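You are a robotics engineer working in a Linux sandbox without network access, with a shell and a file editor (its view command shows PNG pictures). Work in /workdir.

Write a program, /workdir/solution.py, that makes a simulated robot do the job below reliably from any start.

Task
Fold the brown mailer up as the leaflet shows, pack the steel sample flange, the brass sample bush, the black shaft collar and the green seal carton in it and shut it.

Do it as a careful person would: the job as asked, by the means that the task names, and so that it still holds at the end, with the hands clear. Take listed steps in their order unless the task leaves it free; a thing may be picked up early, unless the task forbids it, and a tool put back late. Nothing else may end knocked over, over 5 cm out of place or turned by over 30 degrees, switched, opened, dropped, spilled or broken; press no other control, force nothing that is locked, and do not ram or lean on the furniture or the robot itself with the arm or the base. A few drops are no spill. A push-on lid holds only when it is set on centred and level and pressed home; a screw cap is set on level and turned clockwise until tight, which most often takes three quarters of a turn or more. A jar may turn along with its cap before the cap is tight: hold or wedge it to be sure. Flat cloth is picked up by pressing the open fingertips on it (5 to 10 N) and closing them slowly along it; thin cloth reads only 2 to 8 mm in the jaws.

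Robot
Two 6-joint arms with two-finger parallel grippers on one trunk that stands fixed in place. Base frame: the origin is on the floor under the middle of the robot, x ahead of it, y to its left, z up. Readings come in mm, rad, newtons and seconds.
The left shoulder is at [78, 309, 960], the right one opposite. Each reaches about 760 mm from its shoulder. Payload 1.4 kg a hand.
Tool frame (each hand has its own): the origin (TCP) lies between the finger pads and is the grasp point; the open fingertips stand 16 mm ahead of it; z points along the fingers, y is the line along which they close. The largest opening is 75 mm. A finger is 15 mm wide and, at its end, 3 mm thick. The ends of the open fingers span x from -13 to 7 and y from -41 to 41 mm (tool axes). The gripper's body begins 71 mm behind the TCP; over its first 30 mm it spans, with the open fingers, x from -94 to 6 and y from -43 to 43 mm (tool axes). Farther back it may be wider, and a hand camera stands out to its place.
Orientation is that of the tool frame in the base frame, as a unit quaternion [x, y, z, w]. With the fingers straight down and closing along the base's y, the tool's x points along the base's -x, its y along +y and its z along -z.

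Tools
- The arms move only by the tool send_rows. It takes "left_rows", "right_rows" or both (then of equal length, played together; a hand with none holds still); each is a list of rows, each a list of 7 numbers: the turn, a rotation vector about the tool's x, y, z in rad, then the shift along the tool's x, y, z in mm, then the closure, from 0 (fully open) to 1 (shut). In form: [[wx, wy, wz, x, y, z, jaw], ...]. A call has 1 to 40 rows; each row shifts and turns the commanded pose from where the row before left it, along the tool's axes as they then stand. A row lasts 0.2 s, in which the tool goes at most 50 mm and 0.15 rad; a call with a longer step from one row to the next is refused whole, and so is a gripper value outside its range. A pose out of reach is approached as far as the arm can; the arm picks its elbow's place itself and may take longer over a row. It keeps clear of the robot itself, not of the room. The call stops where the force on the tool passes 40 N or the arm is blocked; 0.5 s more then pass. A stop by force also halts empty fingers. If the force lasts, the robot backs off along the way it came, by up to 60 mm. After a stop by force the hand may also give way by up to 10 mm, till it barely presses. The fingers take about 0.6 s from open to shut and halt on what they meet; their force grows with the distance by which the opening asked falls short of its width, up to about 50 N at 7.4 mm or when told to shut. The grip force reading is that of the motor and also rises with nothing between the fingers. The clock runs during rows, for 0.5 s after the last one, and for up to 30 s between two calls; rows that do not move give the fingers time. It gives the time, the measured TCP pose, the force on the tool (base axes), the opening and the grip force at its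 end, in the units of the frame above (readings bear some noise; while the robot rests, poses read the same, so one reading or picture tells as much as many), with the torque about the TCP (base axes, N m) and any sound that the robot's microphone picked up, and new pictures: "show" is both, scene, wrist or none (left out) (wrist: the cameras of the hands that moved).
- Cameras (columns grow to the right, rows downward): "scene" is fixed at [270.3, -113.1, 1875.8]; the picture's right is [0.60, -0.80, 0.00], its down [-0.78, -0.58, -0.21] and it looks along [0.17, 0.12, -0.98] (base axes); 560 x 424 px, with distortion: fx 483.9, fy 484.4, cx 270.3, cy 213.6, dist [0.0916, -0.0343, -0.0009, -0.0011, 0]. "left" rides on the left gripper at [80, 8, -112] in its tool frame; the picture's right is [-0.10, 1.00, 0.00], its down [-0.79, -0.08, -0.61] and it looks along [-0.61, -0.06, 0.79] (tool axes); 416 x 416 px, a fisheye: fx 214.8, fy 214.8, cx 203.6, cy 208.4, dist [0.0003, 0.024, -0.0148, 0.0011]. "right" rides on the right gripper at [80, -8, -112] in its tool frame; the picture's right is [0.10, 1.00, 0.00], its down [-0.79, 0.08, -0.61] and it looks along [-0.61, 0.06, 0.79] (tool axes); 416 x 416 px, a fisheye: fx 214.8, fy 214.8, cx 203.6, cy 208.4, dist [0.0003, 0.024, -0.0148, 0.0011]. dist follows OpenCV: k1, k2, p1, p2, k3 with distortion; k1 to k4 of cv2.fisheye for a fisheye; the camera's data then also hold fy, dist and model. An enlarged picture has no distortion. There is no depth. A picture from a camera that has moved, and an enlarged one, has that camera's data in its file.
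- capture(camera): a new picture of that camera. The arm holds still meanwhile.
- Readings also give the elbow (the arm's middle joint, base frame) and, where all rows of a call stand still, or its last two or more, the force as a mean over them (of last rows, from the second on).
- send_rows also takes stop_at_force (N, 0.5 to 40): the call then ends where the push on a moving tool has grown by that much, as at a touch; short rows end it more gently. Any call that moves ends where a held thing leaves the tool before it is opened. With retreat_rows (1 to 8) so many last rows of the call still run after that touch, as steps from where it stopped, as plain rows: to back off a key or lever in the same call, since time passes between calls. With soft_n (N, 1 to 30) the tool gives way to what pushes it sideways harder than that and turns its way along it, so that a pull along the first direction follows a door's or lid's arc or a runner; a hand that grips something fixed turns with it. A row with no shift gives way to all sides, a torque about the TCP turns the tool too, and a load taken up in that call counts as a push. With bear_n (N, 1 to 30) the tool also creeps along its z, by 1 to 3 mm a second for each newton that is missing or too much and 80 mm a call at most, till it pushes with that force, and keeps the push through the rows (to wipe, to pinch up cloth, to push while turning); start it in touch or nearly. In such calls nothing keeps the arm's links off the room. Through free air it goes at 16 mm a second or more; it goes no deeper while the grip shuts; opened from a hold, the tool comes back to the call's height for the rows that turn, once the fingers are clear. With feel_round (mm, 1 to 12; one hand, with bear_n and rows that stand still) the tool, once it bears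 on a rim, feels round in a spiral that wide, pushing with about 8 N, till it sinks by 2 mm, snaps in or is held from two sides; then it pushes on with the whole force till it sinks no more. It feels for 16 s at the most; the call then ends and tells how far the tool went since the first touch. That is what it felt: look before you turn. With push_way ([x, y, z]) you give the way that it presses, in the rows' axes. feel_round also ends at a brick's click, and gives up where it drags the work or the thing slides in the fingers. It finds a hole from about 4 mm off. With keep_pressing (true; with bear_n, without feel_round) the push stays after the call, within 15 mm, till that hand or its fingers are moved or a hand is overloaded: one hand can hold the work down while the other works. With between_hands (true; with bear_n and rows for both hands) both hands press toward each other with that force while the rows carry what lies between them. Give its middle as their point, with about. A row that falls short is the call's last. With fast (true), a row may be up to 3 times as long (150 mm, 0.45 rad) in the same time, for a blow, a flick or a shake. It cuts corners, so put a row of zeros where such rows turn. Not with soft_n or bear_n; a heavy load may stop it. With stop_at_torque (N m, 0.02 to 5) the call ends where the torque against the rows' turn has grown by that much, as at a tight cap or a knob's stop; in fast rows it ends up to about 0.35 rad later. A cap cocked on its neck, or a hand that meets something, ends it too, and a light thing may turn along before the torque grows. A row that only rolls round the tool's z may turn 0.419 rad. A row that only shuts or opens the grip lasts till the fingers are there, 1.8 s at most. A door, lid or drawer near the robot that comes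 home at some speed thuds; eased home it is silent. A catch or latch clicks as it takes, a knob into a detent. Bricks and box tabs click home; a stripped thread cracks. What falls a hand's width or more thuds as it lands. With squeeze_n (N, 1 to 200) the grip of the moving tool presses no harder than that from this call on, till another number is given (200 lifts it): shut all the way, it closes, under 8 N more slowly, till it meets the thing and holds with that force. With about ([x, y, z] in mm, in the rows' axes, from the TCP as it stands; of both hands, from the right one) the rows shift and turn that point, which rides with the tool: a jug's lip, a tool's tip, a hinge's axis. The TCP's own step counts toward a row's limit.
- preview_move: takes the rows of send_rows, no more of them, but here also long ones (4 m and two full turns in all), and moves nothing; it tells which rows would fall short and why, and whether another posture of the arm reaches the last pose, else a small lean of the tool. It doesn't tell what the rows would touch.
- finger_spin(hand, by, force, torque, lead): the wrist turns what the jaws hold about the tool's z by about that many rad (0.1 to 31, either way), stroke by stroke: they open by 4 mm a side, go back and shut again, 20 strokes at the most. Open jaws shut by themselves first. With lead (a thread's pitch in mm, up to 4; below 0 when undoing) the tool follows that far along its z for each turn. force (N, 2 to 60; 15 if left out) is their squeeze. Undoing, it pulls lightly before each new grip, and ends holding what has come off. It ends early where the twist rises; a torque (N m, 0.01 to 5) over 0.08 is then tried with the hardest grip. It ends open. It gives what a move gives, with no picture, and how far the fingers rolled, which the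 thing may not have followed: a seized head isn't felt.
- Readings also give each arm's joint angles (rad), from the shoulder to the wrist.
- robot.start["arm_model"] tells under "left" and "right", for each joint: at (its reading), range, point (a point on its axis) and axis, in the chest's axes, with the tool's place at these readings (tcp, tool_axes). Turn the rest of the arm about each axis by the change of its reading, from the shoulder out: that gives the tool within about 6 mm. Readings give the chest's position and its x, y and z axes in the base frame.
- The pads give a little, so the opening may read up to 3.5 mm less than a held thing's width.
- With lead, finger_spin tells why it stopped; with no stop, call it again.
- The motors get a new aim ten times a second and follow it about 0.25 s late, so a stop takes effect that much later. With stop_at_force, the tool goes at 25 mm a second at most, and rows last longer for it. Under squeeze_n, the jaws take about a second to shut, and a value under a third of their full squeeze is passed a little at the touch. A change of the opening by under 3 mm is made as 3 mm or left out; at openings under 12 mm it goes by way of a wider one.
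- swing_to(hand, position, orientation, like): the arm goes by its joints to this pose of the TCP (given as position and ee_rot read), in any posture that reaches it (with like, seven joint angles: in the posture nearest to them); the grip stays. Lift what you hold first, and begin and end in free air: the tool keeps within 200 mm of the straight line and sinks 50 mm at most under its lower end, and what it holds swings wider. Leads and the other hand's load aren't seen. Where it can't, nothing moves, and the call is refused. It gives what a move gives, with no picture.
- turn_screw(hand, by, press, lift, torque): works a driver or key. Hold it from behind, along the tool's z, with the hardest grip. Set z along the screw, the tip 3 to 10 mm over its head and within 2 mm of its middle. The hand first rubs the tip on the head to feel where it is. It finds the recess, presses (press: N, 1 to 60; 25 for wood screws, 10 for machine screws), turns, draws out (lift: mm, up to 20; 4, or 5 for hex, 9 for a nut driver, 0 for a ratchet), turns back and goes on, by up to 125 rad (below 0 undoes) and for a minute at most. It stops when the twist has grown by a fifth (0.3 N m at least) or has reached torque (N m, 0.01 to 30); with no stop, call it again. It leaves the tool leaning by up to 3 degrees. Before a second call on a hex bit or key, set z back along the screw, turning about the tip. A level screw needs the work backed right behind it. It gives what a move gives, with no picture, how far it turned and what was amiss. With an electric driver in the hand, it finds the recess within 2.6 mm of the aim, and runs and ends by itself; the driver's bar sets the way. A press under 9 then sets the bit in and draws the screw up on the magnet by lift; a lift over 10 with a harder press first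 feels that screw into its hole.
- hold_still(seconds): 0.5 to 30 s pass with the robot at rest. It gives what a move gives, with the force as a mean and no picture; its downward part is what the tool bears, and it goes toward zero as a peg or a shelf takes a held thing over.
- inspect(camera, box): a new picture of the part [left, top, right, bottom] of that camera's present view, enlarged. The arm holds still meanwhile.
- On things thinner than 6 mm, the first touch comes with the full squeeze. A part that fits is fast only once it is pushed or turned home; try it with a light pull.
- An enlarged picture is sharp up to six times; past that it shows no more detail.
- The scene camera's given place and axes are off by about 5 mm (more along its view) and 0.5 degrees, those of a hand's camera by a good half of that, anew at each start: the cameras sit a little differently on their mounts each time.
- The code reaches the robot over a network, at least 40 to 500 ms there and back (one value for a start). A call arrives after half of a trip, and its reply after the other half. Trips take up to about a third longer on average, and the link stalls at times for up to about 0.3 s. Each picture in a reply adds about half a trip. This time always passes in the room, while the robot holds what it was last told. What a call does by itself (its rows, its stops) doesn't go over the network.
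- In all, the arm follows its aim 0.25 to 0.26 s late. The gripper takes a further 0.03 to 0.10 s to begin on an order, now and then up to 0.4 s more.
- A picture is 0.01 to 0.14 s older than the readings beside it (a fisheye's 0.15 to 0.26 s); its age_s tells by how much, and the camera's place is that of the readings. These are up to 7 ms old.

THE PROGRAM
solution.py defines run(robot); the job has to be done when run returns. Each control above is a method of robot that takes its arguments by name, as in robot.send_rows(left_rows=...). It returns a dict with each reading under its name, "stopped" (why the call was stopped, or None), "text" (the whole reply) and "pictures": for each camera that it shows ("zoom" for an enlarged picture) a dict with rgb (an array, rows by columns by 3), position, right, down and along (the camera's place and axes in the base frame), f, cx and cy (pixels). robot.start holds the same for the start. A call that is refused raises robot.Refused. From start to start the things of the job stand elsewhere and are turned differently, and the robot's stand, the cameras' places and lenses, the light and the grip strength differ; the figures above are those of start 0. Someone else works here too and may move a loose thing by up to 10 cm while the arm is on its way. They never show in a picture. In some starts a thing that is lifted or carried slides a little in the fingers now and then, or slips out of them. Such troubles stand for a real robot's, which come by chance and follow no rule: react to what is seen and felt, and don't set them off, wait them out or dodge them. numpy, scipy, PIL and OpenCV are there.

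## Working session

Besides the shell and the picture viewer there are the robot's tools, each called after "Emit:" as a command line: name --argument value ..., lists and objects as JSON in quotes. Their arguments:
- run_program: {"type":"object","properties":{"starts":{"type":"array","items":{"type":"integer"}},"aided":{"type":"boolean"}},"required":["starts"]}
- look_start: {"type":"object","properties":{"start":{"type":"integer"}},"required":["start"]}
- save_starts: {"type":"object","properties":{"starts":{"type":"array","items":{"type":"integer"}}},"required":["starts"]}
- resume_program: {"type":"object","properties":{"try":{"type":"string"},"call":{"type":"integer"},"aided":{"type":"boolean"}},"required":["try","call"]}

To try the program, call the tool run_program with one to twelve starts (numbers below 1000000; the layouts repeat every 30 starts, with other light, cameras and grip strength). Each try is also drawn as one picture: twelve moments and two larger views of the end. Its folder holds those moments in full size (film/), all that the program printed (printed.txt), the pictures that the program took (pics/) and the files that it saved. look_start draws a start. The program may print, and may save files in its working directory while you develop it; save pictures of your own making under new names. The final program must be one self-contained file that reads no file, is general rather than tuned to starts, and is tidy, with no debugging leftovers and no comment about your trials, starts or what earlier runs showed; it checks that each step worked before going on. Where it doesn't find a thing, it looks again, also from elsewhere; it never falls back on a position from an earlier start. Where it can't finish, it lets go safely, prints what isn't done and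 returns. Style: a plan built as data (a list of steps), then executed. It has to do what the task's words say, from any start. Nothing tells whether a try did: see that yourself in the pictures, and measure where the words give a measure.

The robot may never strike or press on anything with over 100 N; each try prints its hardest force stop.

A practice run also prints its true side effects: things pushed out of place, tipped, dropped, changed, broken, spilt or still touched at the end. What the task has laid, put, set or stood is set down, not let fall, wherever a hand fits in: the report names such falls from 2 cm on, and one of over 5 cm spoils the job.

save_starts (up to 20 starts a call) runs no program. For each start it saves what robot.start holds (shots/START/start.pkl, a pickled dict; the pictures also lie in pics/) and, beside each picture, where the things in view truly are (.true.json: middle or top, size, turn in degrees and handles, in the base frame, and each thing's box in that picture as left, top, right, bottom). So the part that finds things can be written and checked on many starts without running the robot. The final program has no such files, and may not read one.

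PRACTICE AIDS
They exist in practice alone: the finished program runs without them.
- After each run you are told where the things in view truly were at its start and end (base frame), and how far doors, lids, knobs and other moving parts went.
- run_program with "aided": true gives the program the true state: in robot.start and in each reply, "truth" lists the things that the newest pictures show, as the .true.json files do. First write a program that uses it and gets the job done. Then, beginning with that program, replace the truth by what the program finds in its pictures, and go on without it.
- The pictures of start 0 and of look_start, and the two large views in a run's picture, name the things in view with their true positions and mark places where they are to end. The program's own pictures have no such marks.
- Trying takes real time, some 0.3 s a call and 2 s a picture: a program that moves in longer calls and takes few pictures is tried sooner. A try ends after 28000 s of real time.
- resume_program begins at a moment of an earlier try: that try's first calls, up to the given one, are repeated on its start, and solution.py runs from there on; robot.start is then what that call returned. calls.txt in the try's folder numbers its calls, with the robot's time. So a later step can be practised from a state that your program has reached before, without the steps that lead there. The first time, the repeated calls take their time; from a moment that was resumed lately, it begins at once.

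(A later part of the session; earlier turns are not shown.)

```bash
cd /workdir && cat src/c_motion.py src/d_job.py
```

```text
# ---------------------------------------------------------------- the arms

TCP, TIP = vec(0, 0, 0), vec(0, 0, 16)
STIFFNESS = vec(80, 80, 80, 10, 10, 10)                                   # N m / rad
FRICTION = vec((4, 13, 8, 12, 9, 8), (-4, -17, -11, -10, -8, -8)) / 1000  # rad, going up and going down
BACKLASH = np.radians((.15, .07, .05, .07, .06, .06))
# An arm's flaws: joint zeros (degrees), shift of its base, shift and turn of its camera on the mount.
FLAW_SPREAD = vec(1, .8, .8, 5, 2.5, 2.5, 25, 15, 10, 3, 3, 3, .3, .3, .3)


def jaw_for(opening):
    return 1 - opening / 75


def finger(R, toward, opening):
    """The inner corner, in tool axes, of the fingertip that lies toward that side."""
    return vec(0, np.sign(R[:, 1] @ toward) * opening / 2, 16)


class Aim:
    """A waypoint: the tool's point `at` goes to p, turned R, and pushes with `force`. None keeps what was."""

    def __init__(self, p=None, R=None, opening=None, force=(0, 0, 0), at=TIP):
        self.p, self.R, self.opening, self.force, self.at = p, R, opening, vec(force), at


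class Arm:
    """One arm: its kinematics, how it is truly built, and what it was last told."""

    def __init__(self, name, start):
        model, chest = start['arm_model'][name], vec(start['chest position'])
        self.name, self.joints = name, [i for i, axis in enumerate(model['axis']) if norm(axis) > .5]
        self.zero, self.range, self.points = [vec(model[k])[self.joints] for k in ('at', 'range', 'point')]
        self.points = self.points + chest
        self.axes = vec([unit(model['axis'][i]) for i in self.joints])
        self.tool = vec(model['tcp']) + chest, Rotation.from_matrix(vec(model['tool_axes']).T).as_matrix()
        self.flaws, self.way, self.aim = np.zeros(15), np.zeros(6), Aim()
        self.read(start)
        self.restart()

    def nominal(self, q):
        """TCP, tool axes, and the joints' points and axes, as the readings have them."""
        R, t, points, turns = np.eye(3), np.zeros(3), [], []
        for axis, point, angle in zip(self.axes, self.points, q - self.zero):
            points.append(R @ point + t)
            turns.append(R @ axis)
            r = turn_by(axis * angle)
            R, t = R @ r, t + R @ (point - r @ point)
        return R @ self.tool[0] + t, R @ self.tool[1], vec(points), vec(turns)

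    def true(self, q, at=TCP, flaws=None):
        """Where that point of the tool truly is, the tool's axes, and the Jacobian of both."""
        flaws = self.flaws if flaws is None else flaws
        p, R, points, turns = self.nominal(q + np.radians(flaws[:6]))
        p = p + R @ at
        return p + flaws[6:9], R, np.vstack([np.cross(turns, p - points).T, turns.T])

    def solve(self, p, R, at=TCP, seed=vec(.4, .6, 1.6, .7, 1.55, 0), flaws=None):
        """Joint angles for a pose, and the miss in mm and degrees. At a joint's limit the turn gives way."""
        q, low, high = seed.copy(), self.range[:, 0] + .05, self.range[:, 1] - .05
        for _ in range(40):
            here, turned, J = self.true(q, at, flaws)
            miss = np.r_[p - here, 40 * turn_of(R @ turned.T)]
            J[3:] *= 40
            d = np.linalg.solve(J.T @ J + 4 * np.eye(6), J.T @ miss)
            J[:, (q <= low) & (d < 0) | (q >= high) & (d > 0)] = 0
            d = np.linalg.solve(J.T @ J + 4 * np.eye(6), J.T @ miss)
            q = np.clip(q + d * min(1, .3 / (np.abs(d).max() + 1e-9)), low, high)
            if np.abs(d).max() < 2e-5:
                break
        return q, norm(miss[:3]), np.degrees(norm(miss[3:]) / 40)

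    def read(self, reply):
        self.reading = vec(reply[self.name + '_position']), Rotation.from_quat(reply[self.name + '_ee_rot']).as_matrix()
        self.q = vec(reply[self.name + '_joint angles'])[self.joints]
        self.force, self.opening = vec(reply[self.name + '_ft_force']), reply[self.name + '_opening']

    def restart(self):
        """Takes up the pose at which the arm stands; what it is told to hold is then known only roughly."""
        self.told, self.goal, self.doubt = self.reading, self.q - BACKLASH * self.way, 1.
        p, R, _ = self.true(self.goal, self.aim.at)
        self.aim = Aim(p, R, self.opening if self.aim.opening is None else self.aim.opening, at=self.aim.at)

    def settle(self):
        """In free air, what is left of the miss is an error in the pose thought to be commanded."""
        if self.doubt > .2:
            p, R = self.nominal(self.goal + BACKLASH * self.way)[:2]
            self.told = (self.told[0] + self.doubt * (self.reading[0] - p),
                         turn_by(self.doubt * turn_of(self.reading[1] @ R.T)) @ self.told[1])
            self.doubt /= 1 + self.doubt

    def place(self, at=None):
        """Where a point of the tool has got to."""
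        return self.true(self.q - BACKLASH * self.way, self.aim.at if at is None else at)[0]

    def give(self, way):
        """mm per newton by which the aimed point yields along that direction."""
        lever = self.true(self.goal, self.aim.at)[2][:3].T @ way
        return (lever * lever / STIFFNESS).sum() / 1000

    def command(self, q, aim):
        """The pose to ask for so that the soft joints get to q, against their friction and the aim's force."""
        self.way, self.goal = np.where(np.abs(q - self.goal) > 3e-4, np.sign(q - self.goal), self.way), q
        torque = self.true(q, aim.at)[2][:3].T @ aim.force / 1000
        q = q + torque / STIFFNESS + np.abs(self.way) * np.where(self.way > 0, *FRICTION) + BACKLASH * self.way
        return (*self.nominal(np.clip(q, self.range[:, 0] + .02, self.range[:, 1] - .02))[:2], jaw_for(aim.opening))

    def camera_pose(self, q, mount, flaws):
        p, R, _ = self.true(q, mount + flaws[9:12], flaws)
        return p, R @ turn_by(np.radians(flaws[12:]))

    def camera(self, picture):
        """The hand's picture, with the posture, mount and tool axes that it was taken with."""
        cam, (p, R) = with_colours(picture), self.reading
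        return self.corrected({**cam, 'q': self.q - BACKLASH * self.way, 'mount': (cam['position'] - p) @ R, 'axes': R})

    def corrected(self, cam):
        """The camera where it truly was."""
        place, turned = self.camera_pose(cam['q'], cam['mount'], self.flaws)
        return moved_camera(cam, place - cam['position'], turned @ cam['axes'].T)

    def camera_slope(self, q, mount):
        """How the camera's place and turn change with each flaw."""
        p, R = self.camera_pose(q, mount, self.flaws)
        poses = [self.camera_pose(q, mount, self.flaws + .05 * e) for e in np.eye(15)]
        return vec([np.r_[a - p, np.degrees(turn_of(b @ R.T))] for a, b in poses]).T / .05

    def learn(self, sights):
        """Fits the flaws to sights (posture, mount, place, axes, covariance). Gives each sight's misfit."""
        for attempt in range(6):
            info, pull, misfits = np.diag(FLAW_SPREAD ** -2), -self.flaws / FLAW_SPREAD ** 2, []
            for q, mount, p, R, cover in sights:
                place, turned = self.camera_pose(q, mount, self.flaws)
                miss, slope = np.r_[p - place, np.degrees(turn_of(R @ turned.T))], self.camera_slope(q, mount)
                weight = np.linalg.inv(cover + np.diag([.5] * 3 + [.03] * 3))
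                misfits.append(miss @ weight @ miss / 6)
                weight /= 1 + misfits[-1] / 2 * (attempt > 1)
                info, pull = info + slope.T @ weight @ slope, pull + slope.T @ weight @ miss
            self.flaws = self.flaws + np.linalg.solve(info, pull)
        return vec(misfits)


class Hands:
    """Both arms, moved by waypoints in true coordinates. Side +1 is the right arm, -1 the left."""

    def __init__(self, robot):
        self.robot, self.heard = robot, ''
        self.arm = {s: Arm(name, robot.start) for s, name in SIDE.items()}

    def go(self, paths, step=30, hold=0, **options):
        """Takes each hand of {side: aims} through its aims along straight lines, both in step."""
        paths = {s: aims if isinstance(aims, list) else [aims] for s, aims in paths.items()}
        poses = {s: [] for s in paths}
        for i in range(max(map(len, paths.values()))):
            legs, count = {}, 1
            for s, aims in paths.items():
                new, old = aims[min(i, len(aims) - 1)], self.arm[s].aim
                begin = old.p + old.R @ (new.at - old.at)
                new = Aim(begin if new.p is None else new.p, old.R if new.R is None else new.R,
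                          old.opening if new.opening is None else new.opening, new.force, new.at)
                legs[s] = begin, old, new, turn_of(new.R @ old.R.T)
                count = max(count, norm(new.p - begin) / step, norm(legs[s][3]) / .11, norm(new.force - old.force) / 4)
            count = int(np.ceil(count))
            for s, (begin, old, new, turn) in legs.items():
                arm = self.arm[s]
                for t in np.arange(1, count + 1) / count:
                    aim = Aim(begin + t * (new.p - begin), turn_by(turn * t) @ old.R,
                              old.opening + t * (new.opening - old.opening), old.force + t * (new.force - old.force), new.at)
                    poses[s].append(arm.command(arm.solve(aim.p, aim.R, aim.at, arm.goal)[0], aim))
                arm.aim = new
        self.send(poses, hold, **options)

    def swing(self, aims, hold=1, **options):
        """Takes each hand of {side: aim} through free air by its joints."""
        ends = {s: self.arm[s].solve(aim.p, aim.R, aim.at)[0] for s, aim in aims.items()}
        count = 1 + int(max(np.abs((q - self.arm[s].goal) * (1.2, 1.2, 1.2, 1, 1, 1)).max() for s, q in ends.items()) / .1)
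        poses = {}
        for s, aim in aims.items():
            arm = self.arm[s]
            arm.aim = Aim(aim.p, aim.R, arm.aim.opening if aim.opening is None else aim.opening, at=aim.at)
            poses[s] = [arm.command(q, arm.aim) for q in np.linspace(arm.goal, ends[s], count + 1)[1:]]
        self.send(poses, hold, **options)
        for s in aims:
            self.arm[s].settle()

    def rows(self, poses):
        """Rows through the poses, and for each row the pose that it heads for."""
        rows, heads, here = {s: [] for s in poses}, [], {s: self.arm[s].told for s in poses}
        for i, goals in enumerate(zip(*poses.values())):
            goals = dict(zip(poses, goals))
            turns = {s: turn_of(here[s][1].T @ goals[s][1]) for s in poses}
            count = 1 + int(max(max(norm(goals[s][0] - here[s][0]) / 49, norm(turns[s]) / .148) for s in poses))
            heads += [i] * count
            for s, (p, R, jaw) in goals.items():
                for k in range(count):
                    shift = (p - here[s][0]) / count @ here[s][1] @ turn_by(turns[s] * k / count)
                    rows[s].append(np.r_[turns[s] / count, shift, np.clip(jaw, 0, 1)].round(6).tolist())
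                here[s] = p, R
        return rows, heads

    def send(self, poses, hold, carrying=False, **options):
        """Plays the poses. Card that slides in the fingers stops a call; unless carrying, the move then goes on."""
        poses = {s: path + path[-1:] * hold for s, path in poses.items()}
        for _ in range(5):
            held = {s: (*arm.told, jaw_for(arm.aim.opening)) for s, arm in self.arm.items()}
            rows, heads = self.rows(poses)
            for first in range(0, len(heads), 40):
                reply = self.robot.send_rows(**{SIDE[s] + '_rows': r[first:first + 40] for s, r in rows.items()}, **options)
                self.take(reply)
                if reply['stopped']:
                    break
            else:
                for s, path in poses.items():
                    self.arm[s].told = path[-1][:2]
                return
            if carrying or 'left the tool' not in reply['stopped']:
                break
            row = re.search(r'row (\d+)', reply['text'])
            done = heads[min(len(heads) - 1, first + int(row.group(1)) - 1)] if row else 0
            left = heads[-1] + 1 - done
            poses = {s: poses[s][done:] if s in poses else [held[s]] * left for s in self.arm}
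            for arm in self.arm.values():
                arm.told, arm.doubt = arm.reading, 1.
        for arm in self.arm.values():
            arm.restart()
        raise Trouble('a move was stopped: ' + reply['stopped'])

    def take(self, reply):
        self.heard += ''.join(re.findall(r'heard:.*', reply['text']))
        for arm in self.arm.values():
            arm.read(reply)

    def wait(self, seconds):
        self.take(self.robot.hold_still(seconds=seconds))

    def picture(self, s):
        return self.arm[s].camera(self.robot.capture(camera=SIDE[s])['pictures'][SIDE[s]])


# ---------------------------------------------------------------- what all steps share

FLAT_PLACE, WORK_PLACE = Frame((405, -45), 0), Frame((395, 0), -90)


def view(s, x=WORK_PLACE.o[0] - 12, y=0):
    """The open hand above its own side, its camera looking in at the mailer."""
    return Aim(vec(x, y - s * 110, TABLE + 180), WORLD.hand(0, s * 25, -s * 90), 75)


def aside(s):
    """The open hand well out of the way, its camera looking over its side of the table."""
    return Aim(vec(400, -s * 380, TABLE + 210), WORLD.hand(25, 0, 180), 75)


class Job:
    """The hands, and what is known of the mailer and the samples."""

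    def __init__(self, robot):
        self.robot, self.hands = robot, Hands(robot)
        self.arm, self.go, self.swing = self.hands.arm, self.hands.go, self.hands.swing
        self.box, self.folds, self.samples = None, {}, {}
        self.holds = {1: None, -1: None}

    def look(self, doubtful={}, slip=10, sides=(1, -1)):
        """Measures the mailer's place and creases. Doubtful creases are searched for from where they should be."""
        cams = [self.hands.picture(s) for s in sides]
        box, folds = self.box, {**self.folds, **doubtful}
        spread = {name: 12 if name in doubtful else 4 for name in folds}
        fit = fit_outline(cams, box, folds, (slip, slip / 3), spread, (1, .2), (slip + 6, slip, 5))
        box, folds = fit.box, fit.folds
        for name in doubtful:
            angles = folds[name] + np.arange(-100, 61, 10)
            folds[name] = max(angles[angles > -15], key=lambda a: sum(
                agreement(cam, box, {**folds, name: a}) for cam in fit.cams) - 2 * abs(a - folds[name]))
        fit = fit_outline(cams, box, folds, (5, 2), spread, (1, .2), (9, 5, 3, 3))
        if fit.edges < 50:
            raise Trouble('the mailer is not seen where it should be')
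        self.box, self.folds = fit.box, fit.folds
        return fit.cams

    def need(self, name, least):
        if self.folds.get(name, 0) < least:
            raise Trouble('the %s panel stands at %.0f degrees only' % (name, self.folds.get(name, 0)))

    def brace(self, s, push):
        """The aim with which a holding hand bears a level push on the mailer."""
        aim = self.arm[s].aim
        return Aim(force=(-push[0], -push[1], aim.force[2]), at=aim.at)

    def sweep(self, s, path, chunk, step=12, brace=0., settle=1):
        """Pushes card along (aim, direction, newtons) waypoints, pushing more or less by the lag that is read."""
        arm, extra = self.arm[s], 0
        chunks = [path[i:i + chunk] for i in range(0, len(path), chunk)]
        for i, part in enumerate(chunks + [path[-1:]] * settle):
            aims = []
            for aim, way, push in part:
                push = way * max(push + extra, 0)
                aims.append(Aim(aim.p + .3 * push, aim.R, aim.opening, aim.force + push, aim.at))
            holder = {-s: [self.brace(-s, brace * aim.force) for aim in aims]} if brace else {}
            self.go({s: aims, **holder}, step)
            lag = (aims[-1].p - arm.place()) @ way
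            extra += np.clip(.7 * lag / arm.give(way), -3, 3)
            if i >= len(chunks) - 1 and lag < 2.5:
                break
        return lag

    def let_go(self, s):
        """Eases off, opens a little and draws the hand back along its fingers."""
        arm = self.arm[s]
        at, opening = arm.aim.at, min(75, arm.opening + 22)
        self.go({s: [Aim(arm.place(), at=at), Aim(opening=opening, at=at)]}, hold=2, squeeze_n=200)
        self.go({s: Aim(arm.aim.p - arm.aim.R[:, 2] * 75 + Z * 10, at=at)})
        self.holds[s] = None

    def stand_back(self, *sides):
        """Lifts the hands and takes them to where their cameras see the mailer."""
        self.go({s: Aim(vec(*self.arm[s].aim.p[:2], max(self.arm[s].aim.p[2], TABLE + 130)), at=self.arm[s].aim.at)
                 for s in sides}, 45)
        self.swing({s: view(s) for s in sides})

    def free_hands(self):
        for s in SIDE:
            if self.arm[s].place(TIP)[2] < TABLE + 150:
                self.let_go(s)
        self.stand_back(1, -1)


# ---------------------------------------------------------------- getting ready

def search_blank(job, cams):
    fit = fit_outline(cams, find_blank(cams), {}, (20, 5), {}, (2, .3), (9, 5, 3))
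    if fit.edges < 100:
        raise Trouble('the blank is not found')
    job.box = fit.box


def find_mailer(job):
    job.go({s: Aim(arm.aim.p + Z * max(0, TABLE + 200 - arm.aim.p[2])) for s, arm in job.arm.items()})
    job.swing({s: aside(s) for s in SIDE})
    try:
        search_blank(job, [with_colours(job.robot.capture(camera='scene')['pictures']['scene'])])
    except Trouble:
        job.swing({1: view(1)})
        search_blank(job, [job.hands.picture(1)])


def hand_points(arm, q):
    """The outermost points of a hand and its wrist."""
    p, R, joints, _ = arm.nominal(q)
    return np.vstack([p + vec((90, 0, -112), (-94, 0, -60), (0, 45, 16), (0, -45, 16), (-44, 0, -166)) @ R.T, joints[3]])


def in_free_air(arm, postures):
    points = np.vstack([hand_points(arm, q) for q in postures])
    return points[:, 2].min() > TABLE + 65 and 215 < points[:, 0].min() and points[:, 0].max() < 600


def telling_postures(job, s, count):
    """Postures over the work place that see the blank and together tell most about the arm's flaws."""
    arm, rng, mount, options = job.arm[s], np.random.default_rng(count), vec(80, 0, -112), []
    for _ in range(4000):
        R = WORLD.hand(rng.uniform(-35, 50), s * rng.uniform(-30, 50), 180 + s * rng.uniform(-50, 120))
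        p = vec(rng.uniform(320, 500), s * rng.uniform(-220, 40), TABLE + rng.uniform(90, 170))
        sight = job.box.point(0, 45, 0) - p - R @ mount
        if len(options) < 50 and norm(sight) < 380 and unit(sight) @ R @ (-.3, 0, .95) > .93:
            q, miss, lean = arm.solve(p, R)
            if miss + lean < .5 and in_free_air(arm, [q]):
                options.append((q, arm.camera_slope(q, mount) * vec(1, 1, 1, 4, 4, 4)[:, None]))
    info, chosen = np.diag(FLAW_SPREAD ** -2), []
    while options and len(chosen) < count:
        q, slope = options.pop(int(np.argmax([np.linalg.slogdet(info + j.T @ j)[1] for _, j in options])))
        info = info + slope.T @ slope
        chosen.append(q)
    return sorted(chosen, key=lambda q: abs(q[5] - min(c[5] for c in chosen)))


def sight_of_blank(job, cam, rough):
    fit = fit_outline([aimed_at_blank(cam, job.box) if rough else cam], job.box, {}, (.01, .01), {}, (10, 3),
                      (20, 14, 9, 5, 3, 3) if rough else (9, 5, 3, 3))
    return cam['q'], cam['mount'], fit.cams[0]['position'], fit.cams[0]['axes'], fit.cover[-6:, -6:]


def calibrate(job, s):
    """Learns how far the hand and its camera truly lie from the readings, by looking at the blank from all round."""
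    arm, taken, sights = job.arm[s], [], []
    for q in telling_postures(job, s, 8):
        if not in_free_air(arm, np.linspace(arm.goal, q, 8)):
            job.swing({s: view(s)}, hold=0)
        job.swing({s: Aim(*arm.true(q, TIP)[:2], 75)}, hold=2)
        taken.append(job.hands.picture(s))
    job.swing({s: aside(s)})
    for rough in (True, False):
        sights = [sight_of_blank(job, arm.corrected(cam), rough) for cam in taken]
        misfits = arm.learn(sights)
    arm.aim = Aim(*arm.true(arm.goal, TIP)[:2], 75)
    if (misfits < 3).sum() < 6:
        raise Trouble('the pictures of the blank do not agree')


def drag(job, middle, turn):
    """Presses on the blank with both hands, takes its middle to that place and turns it."""
    start, press = job.box.point(0, 45, 3), 10
    near = -X * np.clip(start[0] - 470, 0, 45)
    above, stroke = {}, {}
    for s in SIDE:
        way = [start + (middle - start) * t + rot(Z, turn * (t - .5)) @ (near - Y * s * 95) for t in np.linspace(0, 1, 7)]
        above[s] = Aim(way[0] + Z * 70, WORLD.hand(12 - near[0] / 3, s * 20, 180), 0)
        stroke[s] = [Aim(way[0] + Z * 8), Aim(way[0]), Aim(force=-Z * press)]
        stroke[s] += [Aim(b, force=(b - a) / max(norm(b - a), 3) * press * .65 - Z * press) for a, b in zip(way, way[1:])]
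        stroke[s].append(Aim(force=-Z * press))
    job.swing(above, hold=0)
    job.go({s: aims[0] for s, aims in stroke.items()})
    job.go({s: aims[1:] for s, aims in stroke.items()}, 10, hold=1)
    job.go({s: [Aim(arm.place(), force=-Z * 2), Aim(arm.place() + Z * 60)] for s, arm in job.arm.items()})


def place_blank(job):
    """Drags the blank in front of the robot, the lid to the left: the long walls are then folded across the robot."""
    goal = FLAT_PLACE.point(0, 45, 3)
    for _ in range(9):
        job.swing({s: view(s) for s in SIDE})
        search_blank(job, [job.hands.picture(s) for s in SIDE])
        off, turn = norm(job.box.point(0, 45, 3) - goal), wrap(FLAT_PLACE.yaw - job.box.yaw)
        if off < 14 and abs(turn) < 5:
            return job.look()
        drag(job, goal, 0 if off > 45 else np.clip(1.15 * turn, -55, 55))
    raise Trouble('the blank does not follow the hands')
```

```bash
cd /workdir && cat src/e_fold.py src/h_plan.py dev/hooks.py dev/u1.py dev/mk.sh dev/log.sh
```

```text
# ---------------------------------------------------------------- front and back wall

def hook_edge(job, s, edge, inward, R, push):
    """Sets a fingertip on the table behind an edge of the blank and leans it on that edge."""
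    at, p = finger(R, -inward, 75), edge - inward * 7
    job.swing({s: Aim(p + Z * 70, R, 75, at=at)})
    job.go({s: Aim(p + Z * 14, at=at)})
    job.go({s: [Aim(p, at=at), Aim(force=-Z * 2, at=at)]}, 8)
    p = job.arm[s].place() + inward * 10
    aims = [Aim(p, force=inward * f - Z * (3 - i / 2), at=at) for i, f in enumerate(np.linspace(3, push, 4)[1:])]
    job.go({s: aims, -s: job.brace(-s, inward * push / 2)}, 3, hold=1)
    return at, job.arm[s].place() - edge


def wall_push(job, name, u, height, angle):
    """A point on the outside of the front or back wall at that angle, and the way to push there."""
    side = 1 if name == 'back' else -1
    p, R = on_panel(name, (u, side * (51.5 + height), -2.5), {name: angle})
    return job.box.point(p), job.box.way(R[:, 2])


def bend_wall(job, s, name, u, begin, leans):
    """Pushes a wall far past upright, so that it springs back to upright."""
    path = []
    for a in np.linspace(begin, 142, 12):
        p, way = wall_push(job, name, u, 43, a)
        R = job.box.hand(11, s * np.interp(a, (95, 155), leans), 180)
        path.append((Aim(p, R), way, crease_moment(180, a) / 43 * np.clip((a - 35) / 45, 0, 1)))
    job.sweep(s, path, 4, brace=.5)


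def ease_wall(job, s, name, u):
    """Follows a bent wall as it springs back, and leaves it."""
    aims = []
    for a in (130, 110, 90, 65):
        p, way = wall_push(job, name, u, 43, a)
        aims.append(Aim(p, force=way * max(a - 80, 0) / 14))
    job.go({s: aims + [Aim(job.box.point(u, -s * 185, 85))]}, 15)


def fold_front(job):
    """The left hand holds the blank; the right lifts the front wall, bends it over and stays on it."""
    box, u = job.box, 25
    spot = box.point(u, 32, 3)
    job.swing({-1: Aim(spot + Z * 80, box.hand(10, -38, 180), 0)})
    job.go({-1: Aim(spot + Z * 11)})
    job.go({-1: [Aim(spot), Aim(force=-Z * 18)]}, 8)
    if job.folds.get('front', 0) < 22:
        at, off = hook_edge(job, 1, box.point(u, -109, 0), box.way(Y), box.hand(5, 10, 180), 9)
        path = []
        for a in np.arange(8, 73, 8):
            p, R = on_panel('front', vec(u, -109, 0) + off @ box.R, {'front': a})
            path.append((Aim(box.point(p), force=box.way(R[:, 1]) * 9, at=at), box.way(R[:, 2]),
                         1.5 + crease_moment(180, a) / 45))
        job.sweep(1, path, 3, 8, brace=.5)
        p = job.arm[1].place()
        job.go({1: [Aim(p, at=at), Aim(p + box.way(0, -45, 10), at=at)], -1: job.brace(-1, Z)})
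    job.swing({1: Aim(box.point(u, -150, 70), box.hand(11, 55, 180), 0)})
    job.look({'front': max(35, job.folds.get('front', 0))})
    job.need('front', 22)
    begin = max(35, job.folds['front'] - 10)
    job.go({1: [Aim(job.box.point(u, -125, 14)), Aim(wall_push(job, 'front', u, 43, begin - 10)[0])]}, 20)
    bend_wall(job, 1, 'front', u, begin, (55, 45))
    p = job.arm[-1].place()
    job.go({1: Aim(job.arm[1].place(), force=job.box.way(0, 4, -15)), -1: [Aim(p), Aim(p + Z * 50)]})
    job.go({-1: Aim(job.box.point(10, 200, 90))})
    job.look({'front': 142, 'right front ear': -15, 'left front ear': -15})
    job.need('front', 125)


def fold_back(job):
    """The left hand gets under the lid by its flap, raises the back wall with it and bends that over too."""
    box, u = job.box, 10
    at, off = hook_edge(job, -1, box.point(u, 260.5, 0), -box.way(Y), box.hand(5, -10, 180), 6.5)
    path = []
    for a in np.linspace(0, 26, 9)[1:]:
        k = min(1, a / 15)
        p = on_panel('flap', (u, 260.5, 0), {'back': a, 'lid': 14 * k, 'flap': 6 * k})[0]
        way = unit(vec(u, 51.5, 1.5) - p)
        path.append((Aim(box.point(p) + off, force=box.way(way) * 6.5, at=at), box.way(np.cross(way, X)), 1.2 * k))
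    job.sweep(-1, path, 4, brace=.5, settle=0)
    p = job.arm[-1].place()
    job.go({-1: [Aim(p, at=at), Aim(p + box.way(0, 70, 10), at=at)]}, 20)
    job.go({-1: Aim(box.point(u, 300, 70), box.hand(11, -55, 180), 0)})
    job.look({'back': 3, 'lid': 12, 'flap': 0})
    box = job.box
    if on_panel('flap', (0, 260, 0), job.folds)[0][2] < 18:
        raise Trouble('the lid has not come off the table')

    def round_crease(a, radius):
        return box.point(u, 51.5 + radius * cosd(a), 1.5 + radius * sind(a))
    job.go({-1: [Aim(box.point(u, 285, 12)), Aim(round_crease(3, 174))]}, 20)
    job.sweep(-1, [(Aim(round_crease(a, 176)), box.way(0, -sind(a), cosd(a)), crease_moment(180, .72 * a) / 176)
                   for a in np.arange(14, 113, 14)], 4, 25, brace=.5, settle=0)
    job.go({-1: [Aim(round_crease(a, 180)) for a in (95, 75, 55, 35)]
            + [Aim(round_crease(22, 190)), Aim(box.point(u, 130, 26))]}, 25)
    bend_wall(job, -1, 'back', u, 40, (55, 40))
    job.go({-1: Aim(wall_push(job, 'back', u, 43, 149)[0], force=box.way(0, -6, -16))}, hold=2)
    job.hands.wait(15)
    ease_wall(job, -1, 'back', u)
    ease_wall(job, 1, 'front', 25)
    job.swing({s: view(s, y=-s * 40) for s in SIDE})
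    job.folds.update({name: -8 for name in PANELS if 'ear' in name})
    job.look({'front': 85, 'back': 80, 'lid': 0}, 25)
    job.need('front', 80)
    job.need('back', 65)


# ---------------------------------------------------------------- holding the mailer

def front_grip(box, s, lean, back=0., **aim):
    """The hand astride its end of the front wall, leaning outward."""
    p, R = on_panel('front', (s * 53, -85.5, 1.5), {'front': 88})
    R = box.R @ R @ axes((-s * sind(lean), cosd(lean), 0), (s, 0, 0))
    return Aim(box.point(p) - R[:, 2] * back, R, at=TCP, **aim)


def pinch(job, s, what, thickness=(.8, 6)):
    job.go({s: Aim(opening=0, at=job.arm[s].aim.at)}, hold=2, squeeze_n=200)
    if not thickness[0] < job.arm[s].opening < thickness[1]:
        raise Trouble('the %s is not in the fingers' % what)
    job.holds[s] = what


def hold_front(job, s, lean=28):
    """Holds the mailer down by its front wall with this hand, and frees the other."""
    if job.holds[s] != 'front wall':
        job.swing({s: front_grip(Frame(job.box.o, job.box.yaw, TABLE + 35), s, lean, 50, opening=30)})
        job.go({s: front_grip(job.box, s, lean, 50)})
        job.go({s: front_grip(job.box, s, lean)}, 15)
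        pinch(job, s, 'front wall')
    job.go({s: front_grip(job.box, s, lean, force=-Z * 14)})
    if job.holds[-s]:
        job.let_go(-s)
        job.stand_back(-s)
    job.look({'front': 88})


def turn_mailer(job):
    """Takes the mailer by its front wall and turns that toward the robot."""
    if job.holds[-1] != 'front wall':
        job.swing({1: aside(1)})
        job.go({-1: [Aim(job.box.point(-155, 170, 150), job.box.hand(10, -20, 110), 30), Aim(job.box.point(-155, 0, 150)),
                     Aim(job.box.point(-110, -55, 130), job.box.hand(15, -10, 130))]})
        job.go({-1: [front_grip(Frame(job.box.o, job.box.yaw, TABLE + 30), -1, 28, 50), front_grip(job.box, -1, 28, 50)]})
        job.go({-1: front_grip(job.box, -1, 28)}, 15)
        pinch(job, -1, 'front wall')
    for _ in range(3):
        box = job.box
        shift, turn = WORK_PLACE.o - box.o, wrap(WORK_PLACE.yaw - box.yaw)
        if norm(shift) < 10 and abs(turn) < 4:
            return
        way = [Frame(box.o + shift * t, box.yaw + turn * t, TABLE + 2 * (t < 1)) for t in np.linspace(0, 1, 10)[1:]]
        job.go({-1: [front_grip(place, -1, 28) for place in way]}, hold=2)
        job.swing({1: view(1)})
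        job.box = WORK_PLACE
        job.look(slip=20)
    raise Trouble('the mailer does not follow the hand')


# ---------------------------------------------------------------- ears and side walls

def fold_ear(job, s, wall):
    """Pushes an ear round with the shut fingers, far past square."""
    box, name, side = job.box, '%s %s ear' % (SIDE[s], wall), 1 if wall == 'back' else -1

    def hand(a):
        if wall == 'front':
            return box.hand(-s * 50, 0, 90 - s * 90)
        marks = (-8, 25, 50, 75, 100, 125, 150)
        return box.hand(-s * np.interp(a, marks, (50, 57, 57, 55, 44, 35, 27)),
                        np.interp(a, marks, (-5, -5, 5, 31, 48, 49, 50)), 270)

    def spot(a, off=0.):
        point = s * 118, side * (51.5 + np.interp(a, (90, 148), (22, 16))), -3.5 - off
        p, R = on_panel(name, point, {**job.folds, name: a})
        return box.point(p), box.way(R[:, 2])
    begin = job.folds.get(name, 0) - 4
    p = spot(begin, 12)[0]
    job.swing({s: Aim(p + box.way(s * 55, 4 * side, 50), hand(begin), 0)})
    job.go({s: [Aim(p + box.way(s * 30, 4 * side, 5)), Aim(p)]}, 20)
    path = [(Aim(spot(a)[0], hand(a)), spot(a)[1], .7 * crease_moment(52, a) / 28) for a in np.linspace(begin + 6, 148, 12)]
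    job.sweep(s, path, 4)
    job.go({s: [Aim(spot(a)[0], force=spot(a)[1] * (a - 80) / 45) for a in (130, 110)]
            + [Aim(spot(88, 6)[0]), Aim(spot(88, 30)[0] + box.way(0, -side * 12, 22))]}, 15)
    job.folds[name] = 78


def fold_ears(job, s):
    hold_front(job, -s)
    names = ['%s %s ear' % (SIDE[s], wall) for wall in ('back', 'front')]
    for wall, name in zip(('back', 'front'), names):
        if job.folds.get(name, 0) < 50:
            fold_ear(job, s, wall)
    job.stand_back(s)
    job.look({name: job.folds[name] for name in ['back'] + names})
    for name in names:
        job.need(name, 45)


def roll_point(job, s, outer, top, inner, along, v=0., off=-3.5):
    """A point outside the inner wall with the side folded so; the way to push there, and the way along the wall."""
    side = SIDE[s]
    folds = {side + ' outer': outer, side + ' top': top, side + ' inner': inner}
    p, R = on_panel(side + ' inner', (s * (158.1 + along), v, off), folds)
    return job.box.point(p), job.box.way(R[:, 2]), job.box.way(s * R[:, 0])


def raise_side(job, s):
    """The holding hand tips the mailer; the other gets under this side and pushes it up."""
    hold_front(job, -s, 14)
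    box, side, held = job.box, SIDE[s], job.arm[-s].aim
    tip, pivot = box.R @ rot(Y, -s * 8) @ box.R.T, box.point(-s * 93, 0, 0)
    job.swing({s: Aim(box.point(s * 250, 0, 70), box.hand(-s * 44, 0, 90 - s * 90), 0)})
    job.go({-s: Aim(pivot + tip @ (held.p - pivot), tip @ held.R, at=TCP)})
    job.go({s: [Aim(box.point(s * 240, 0, 12)), Aim(box.point(s * 192, 0, 12))]}, 20)
    job.go({-s: [Aim(held.p, held.R, at=TCP), held]})
    path = []
    for outer, top in (12, 8), (25, 16), (40, 26), (55, 36), (70, 46), (82, 54), (90, 62), (90, 70):
        p, way, _ = roll_point(job, s, outer, top / 2, top / 2, 37)
        path.append((Aim(p), way, crease_moment(105, outer) / 95))
    job.sweep(s, path, 4, 18, settle=0)
    job.go({s: [Aim(roll_point(job, s, outer, top / 2, top / 2, 37)[0]) for outer, top in ((70, 55), (50, 40), (30, 25))]
            + [Aim(box.point(s * 230, 0, 70))]}, 20)
    job.stand_back(s)
    job.folds.update({side + ' inner': 0, side + ' front ear': 84, side + ' back ear': 76})
    job.look({side + ' outer': 45, side + ' top': 24, 'back': job.folds['back']})
    job.need(side + ' outer', 30)


def wing_grip(box, s, back, lid, off=0., **aim):
    R = box.hand(-s * 50, -min(15, 90 - back - lid), 90 - s * 90)
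    p = on_panel('lid', (s * 113, 166, 1.5), {'back': back, 'lid': lid})[0]
    return Aim(box.point(p) - R[:, 2] * off, R, at=TCP, **aim)


def hold_wing(job, s):
    """Takes the lid by a wing, and by that holds the back wall upright and the mailer down."""
    if job.holds[s] != 'wing':
        job.free_hands()
        job.look({'back': job.folds['back']})
        box, back, lid = job.box, job.folds['back'], job.folds['lid']
        job.swing({s: wing_grip(box, s, back, lid, 70, opening=50)})
        job.go({s: wing_grip(box, s, back, lid)}, 20)
        pinch(job, s, 'wing')
        job.go({s: [wing_grip(box, s, a, b, force=box.way(0, -f, -n))
                    for a, b, f, n in ((back, lid, 0, 8), ((back + 91) / 2, -3, 1, 10), (91, -6, 2, 12))]}, 10, hold=2)
    job.look({'back': 89, 'lid': 0})
    job.need('back', 82)


def roll_hand(job, s, lean):
    return job.box.hand(-s * lean, 22, 270)


def lock_tab(job, s):
    """Draws the inner wall down between lightly shut fingers till its tab clicks into the slot."""
    p, job.hands.heard = job.arm[s].place(), ''
    job.go({s: Aim(p, opening=0)}, hold=4, squeeze_n=7)
    for push in (16, 24):
        job.go({s: Aim(p, force=-Z * push)}, hold=3)
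        if 'click' in job.hands.heard:
            job.go({s: Aim(job.arm[s].place(), force=-Z * 12)}, hold=2, squeeze_n=200)
            return True
    return False


def roll_side(job, s):
    """Rolls the inner wall over the ears with one finger, pinches it to the outer wall and locks it."""
    if job.holds[-s] != 'side wall':
        hold_wing(job, -s)
    box, side, arm, v = job.box, SIDE[s], job.arm[s], -12
    inward = box.way(-s, 0, 0)

    def lean_on(which, p, lean, opening, force=(0, 0, 0)):
        R = roll_hand(job, s, lean)
        return Aim(p, R, opening, force, finger(R, which * inward, opening))
    job.swing({s: lean_on(1, box.point(s * 200, v, 135), 20, 75)})
    job.go({s: lean_on(1, box.point(s * 166, v, 72), 20, 75)})
    path = []
    for outer, top, inner, opening, lean in ((46, 24, 2, 75, 20), (62, 28, 4, 75, 22), (78, 38, 8, 75, 25),
                                             (90, 48, 12, 75, 28), (90, 60, 24, 75, 32), (90, 68, 36, 70, 35),
                                             (90, 72, 43, 66, 36), (90, 75, 48, 62, 36)):
        p, way, along = roll_point(job, s, outer, top, inner, 32, v, -2)
        push = crease_moment(97, top) / 38 * min(1, (top - 24) / 15)
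        path.append((lean_on(1, p, lean, opening, along * push * .6 * (inner > 20)), way, push))
    job.sweep(s, path, 2, settle=0)
    job.go({s: lean_on(1, arm.aim.p, 36, 45, arm.aim.force)})
    p = arm.place(finger(arm.aim.R, -inward, 45))
    job.go({s: [lean_on(-1, p, 29, 38, -Z * 2), lean_on(-1, p, 20, 30, -Z * 2)]}, hold=1)
    p = box.point(s * 89.8, v + 2, 22)
    job.go({s: Aim(p + inward * 8, roll_hand(job, s, 6), 26)}, 6)
    job.go({s: [Aim(p + inward * 4, roll_hand(job, s, 3), 18), Aim(p, roll_hand(job, s, 0), 9)]}, 3, hold=2)
    if not lock_tab(job, s):
        raise Trouble('the tab has not clicked')
    job.holds[s] = 'side wall'
    job.folds.update({side + ' outer': 90, side + ' top': 82, side + ' inner': 98, side + ' front ear': 90,
                      side + ' back ear': 90, 'front': 88, 'back': 89})
    job.let_go(-s)
    job.stand_back(-s)
    job.look()


# ---------------------------------------------------------------- the plan

Step = namedtuple('Step', 'what do details')

PLAN = [
    Step('find the mailer', find_mailer, ()),
    Step('calibrate the right hand', calibrate, (1,)),
    Step('calibrate the left hand', calibrate, (-1,)),
    Step('bring the blank to the work place', place_blank, ()),
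    Step('fold the front wall up', fold_front, ()),
    Step('fold the back wall up', fold_back, ()),
    Step('turn the mailer', turn_mailer, ()),
    Step('fold the right ears in', fold_ears, (1,)),
    Step('fold the left ears in', fold_ears, (-1,)),
    Step('raise the left side', raise_side, (-1,)),
    Step('raise the right side', raise_side, (1,)),
    Step('roll and lock the right side', roll_side, (1,)),
    Step('roll and lock the left side', roll_side, (-1,)),
]


def run(robot):
    job = Job(robot)
    for step in PLAN:
        step.do(job, *step.details)

# ---- dev hooks
import pickle,glob,time as _time,traceback
np.set_printoptions(precision=1,suppress=True,linewidth=200)
DRY=globals().get('DRY',False)
def say(*a): print(*a) if DRY else print(*a,file=open('log.txt','a'))
def n3(v): return ','.join('%.0f'%x for x in v)
AB={'front':'fw','back':'bw','lid':'lid','flap':'fl'};TN={'front wall':'front','back wall':'back','lid':'lid','tuck flap':'flap'}
for _s in('left','right'):
    for _k,_v,_a in(('front ear','front ear','fe'),('back ear','back ear','be'),('outer wall','outer','o'),('wall top','top','t'),('inner wall','inner','i'),('lid wing','wing','w')): TN[_s+' '+_k]=_s+' '+_v;AB[_s+' '+_v]=_s[0]+_a
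class D: job=None;ang={};shown={};box=None;t=0;calls=0;things={};states={};looks=[];step=0;W0=None
def note_truth(r):
    D.t=r.get('time',D.t)
    for x in r.get('truth') or []:
        if 'now' in x: D.ang[TN[x['name'][13:]]]=x['now']
        elif x['name']=='brown mailer': D.box=(*x['centre'][:2],x['yaw'],x['tilt'])
        elif x['name'] in SAMPLES: D.things[x['name']]=x
def changes():
    o=''
    for k,v in D.ang.items():
        if abs(v-D.shown.get(k,0))>=2.5: o+=' %s=%.0f'%(AB[k],v);D.shown[k]=v
    if D.box and norm(vec(D.box)-D.shown.get('box',0))>=2: o+=' @'+n3(D.box);D.shown['box']=vec(D.box)
    return o
class Spy:
    def __init__(s,robot): s.r=robot;s.start=robot.start;s.Refused=robot.Refused
    def __getattr__(s,k):
        def f(**kw):
            r=getattr(s.r,k)(**kw);D.calls+=1;note_truth(r)
            ex=[l for l in r.get('text','').split('\n') if not l.startswith(('time','left','right','chest','stops so far','picture','scene')) and l]
            if ex and k!='capture' and k!='inspect': say('   !!',' / '.join(ex)[:110])
            return r
        return f
_send=Hands.send
def send(self,poses,hold,**kw):
    try: _send(self,poses,hold,**kw)
    finally:
        if not DRY:
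            B=D.job.box or WORLD;o='c%d'%D.calls
            for s in poses:
                a=self.arm[s];p=a.place();e=p-a.aim.p
                if p[2]<TABLE+150 or norm(e)>5: o+=' %s %s e%s F%s%s'%(a.name[0].upper(),n3(B.local(p)),n3(e@B.R),n3(a.force@B.R),' op%.0f'%a.opening if 1<a.opening<74 else '')
            c=changes()
            if c or ' ' in o: say(o+c)
Hands.send=send
_look=Job.look
def look(self,doubtful={},*a,**k):
    before=(self.box.o,self.box.yaw,dict(self.folds))
    cams=_look(self,doubtful,*a,**k)
    D.looks.append((D.calls,[{k:v for k,v in c.items() if k not in('smooth','warmth','red less blue','sign')} for c in cams],before,doubtful,dict(D.ang),D.box,(self.box.o,self.box.yaw,dict(self.folds))));pickle.dump(D.looks,open('looks.pkl','wb'))
    o='   look c%d'%D.calls
    if D.box and D.W0:
        T=Frame(D.W0.point(D.box[0],D.box[1],0),D.box[2]+D.W0.yaw);o+=' err %s,%.1f'%(n3(T.local(self.box.o)[:2]),wrap(self.box.yaw-T.yaw))
    say(o,*['%s %.0f(%s)'%(AB[k],v,'%.0f'%D.ang[k] if k in D.ang else '?') for k,v in self.folds.items() if k in doubtful or abs(v-D.ang.get(k,v))>7])
    return cams
if not DRY: Job.look=look
_learn=Arm.learn
def learn(self,s): m=_learn(self,s);say('   learn',self.flaws,m);return m
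Arm.learn=learn
def freeze(job):
    arms={s:{k:(v.__dict__ if k=='aim' else v) for k,v in a.__dict__.items()} for s,a in job.arm.items()};fr=lambda f:f and (f.o,f.yaw)
    rest={k:v for k,v in job.__dict__.items() if k not in('robot','hands','arm','go','swing','box','samples')}
    return pickle.dumps((arms,fr(job.box),{k:fr(v) for k,v in job.samples.items()},rest,D.ang,D.calls,D.step,fr(D.W0),D.things,D.box))
def thaw(robot,prev):
    S=pickle.load(open(glob.glob('/workdir/runs/%s*/states.pkl'%prev)[0],'rb'));t=min(S,key=lambda k:abs(k-robot.start['time']));D.states={k:v for k,v in S.items() if k<=t}
    arms,box,samples,rest,D.ang,D.calls,D.step,W0,D.things,D.box=pickle.loads(S[t]);fr=lambda f:f and Frame(f[0],f[1],f[0][2]);D.W0=fr(W0)
    job=Job.__new__(Job);job.robot=robot;h=job.hands=Hands.__new__(Hands);h.robot=robot;h.heard='';h.arm={}
    for s,d in arms.items():
        a=h.arm[s]=Arm.__new__(Arm);a.__dict__.update(d);a.aim=Aim();a.aim.__dict__.update(d['aim'])
    job.arm,job.go,job.swing=h.arm,h.go,h.swing;job.box=fr(box);job.samples={k:fr(v) for k,v in samples.items()};job.__dict__.update(rest)
    say('resumed at',t,robot.start['time'],'step',D.step);return job
def mark(job,what=''):
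    D.states[D.t]=freeze(job)
    if not DRY: pickle.dump(D.states,open('states.pkl','wb'))
    say('== c%d t%.0f %s'%(D.calls,D.t,what))
def begin(robot,prev=None):
    robot=Spy(robot);note_truth(robot.start);D.job=thaw(robot,prev) if prev else Job(robot);return D.job
def steps(job,last=99):
    while D.step<min(last,len(PLAN)):
        step=PLAN[D.step];mark(job,'%d %s'%(D.step,step.what))
        try: step.do(job,*step.details)
        except Trouble as e: say('TROUBLE',e);mark(job,'trouble');return False
        if D.step==0 and D.box: R=rot(Z,job.box.yaw-D.box[2]);D.W0=Frame(job.box.o-R@vec(*D.box[:2],0),job.box.yaw-D.box[2],0)
        D.step+=1
    mark(job,'end');return True
def run(robot):
    steps(begin(robot))
#!/bin/sh
cd /workdir; if [ $# -gt 0 ]; then cat src/*.py dev/hooks.py $@ > solution.py; else cat src/*.py > solution.py; fi
#!/bin/sh
d=$(ls -dt /workdir/runs/*${1}* | head -1); echo $d; cat $d/log.txt | tail -n ${2:-200}
```

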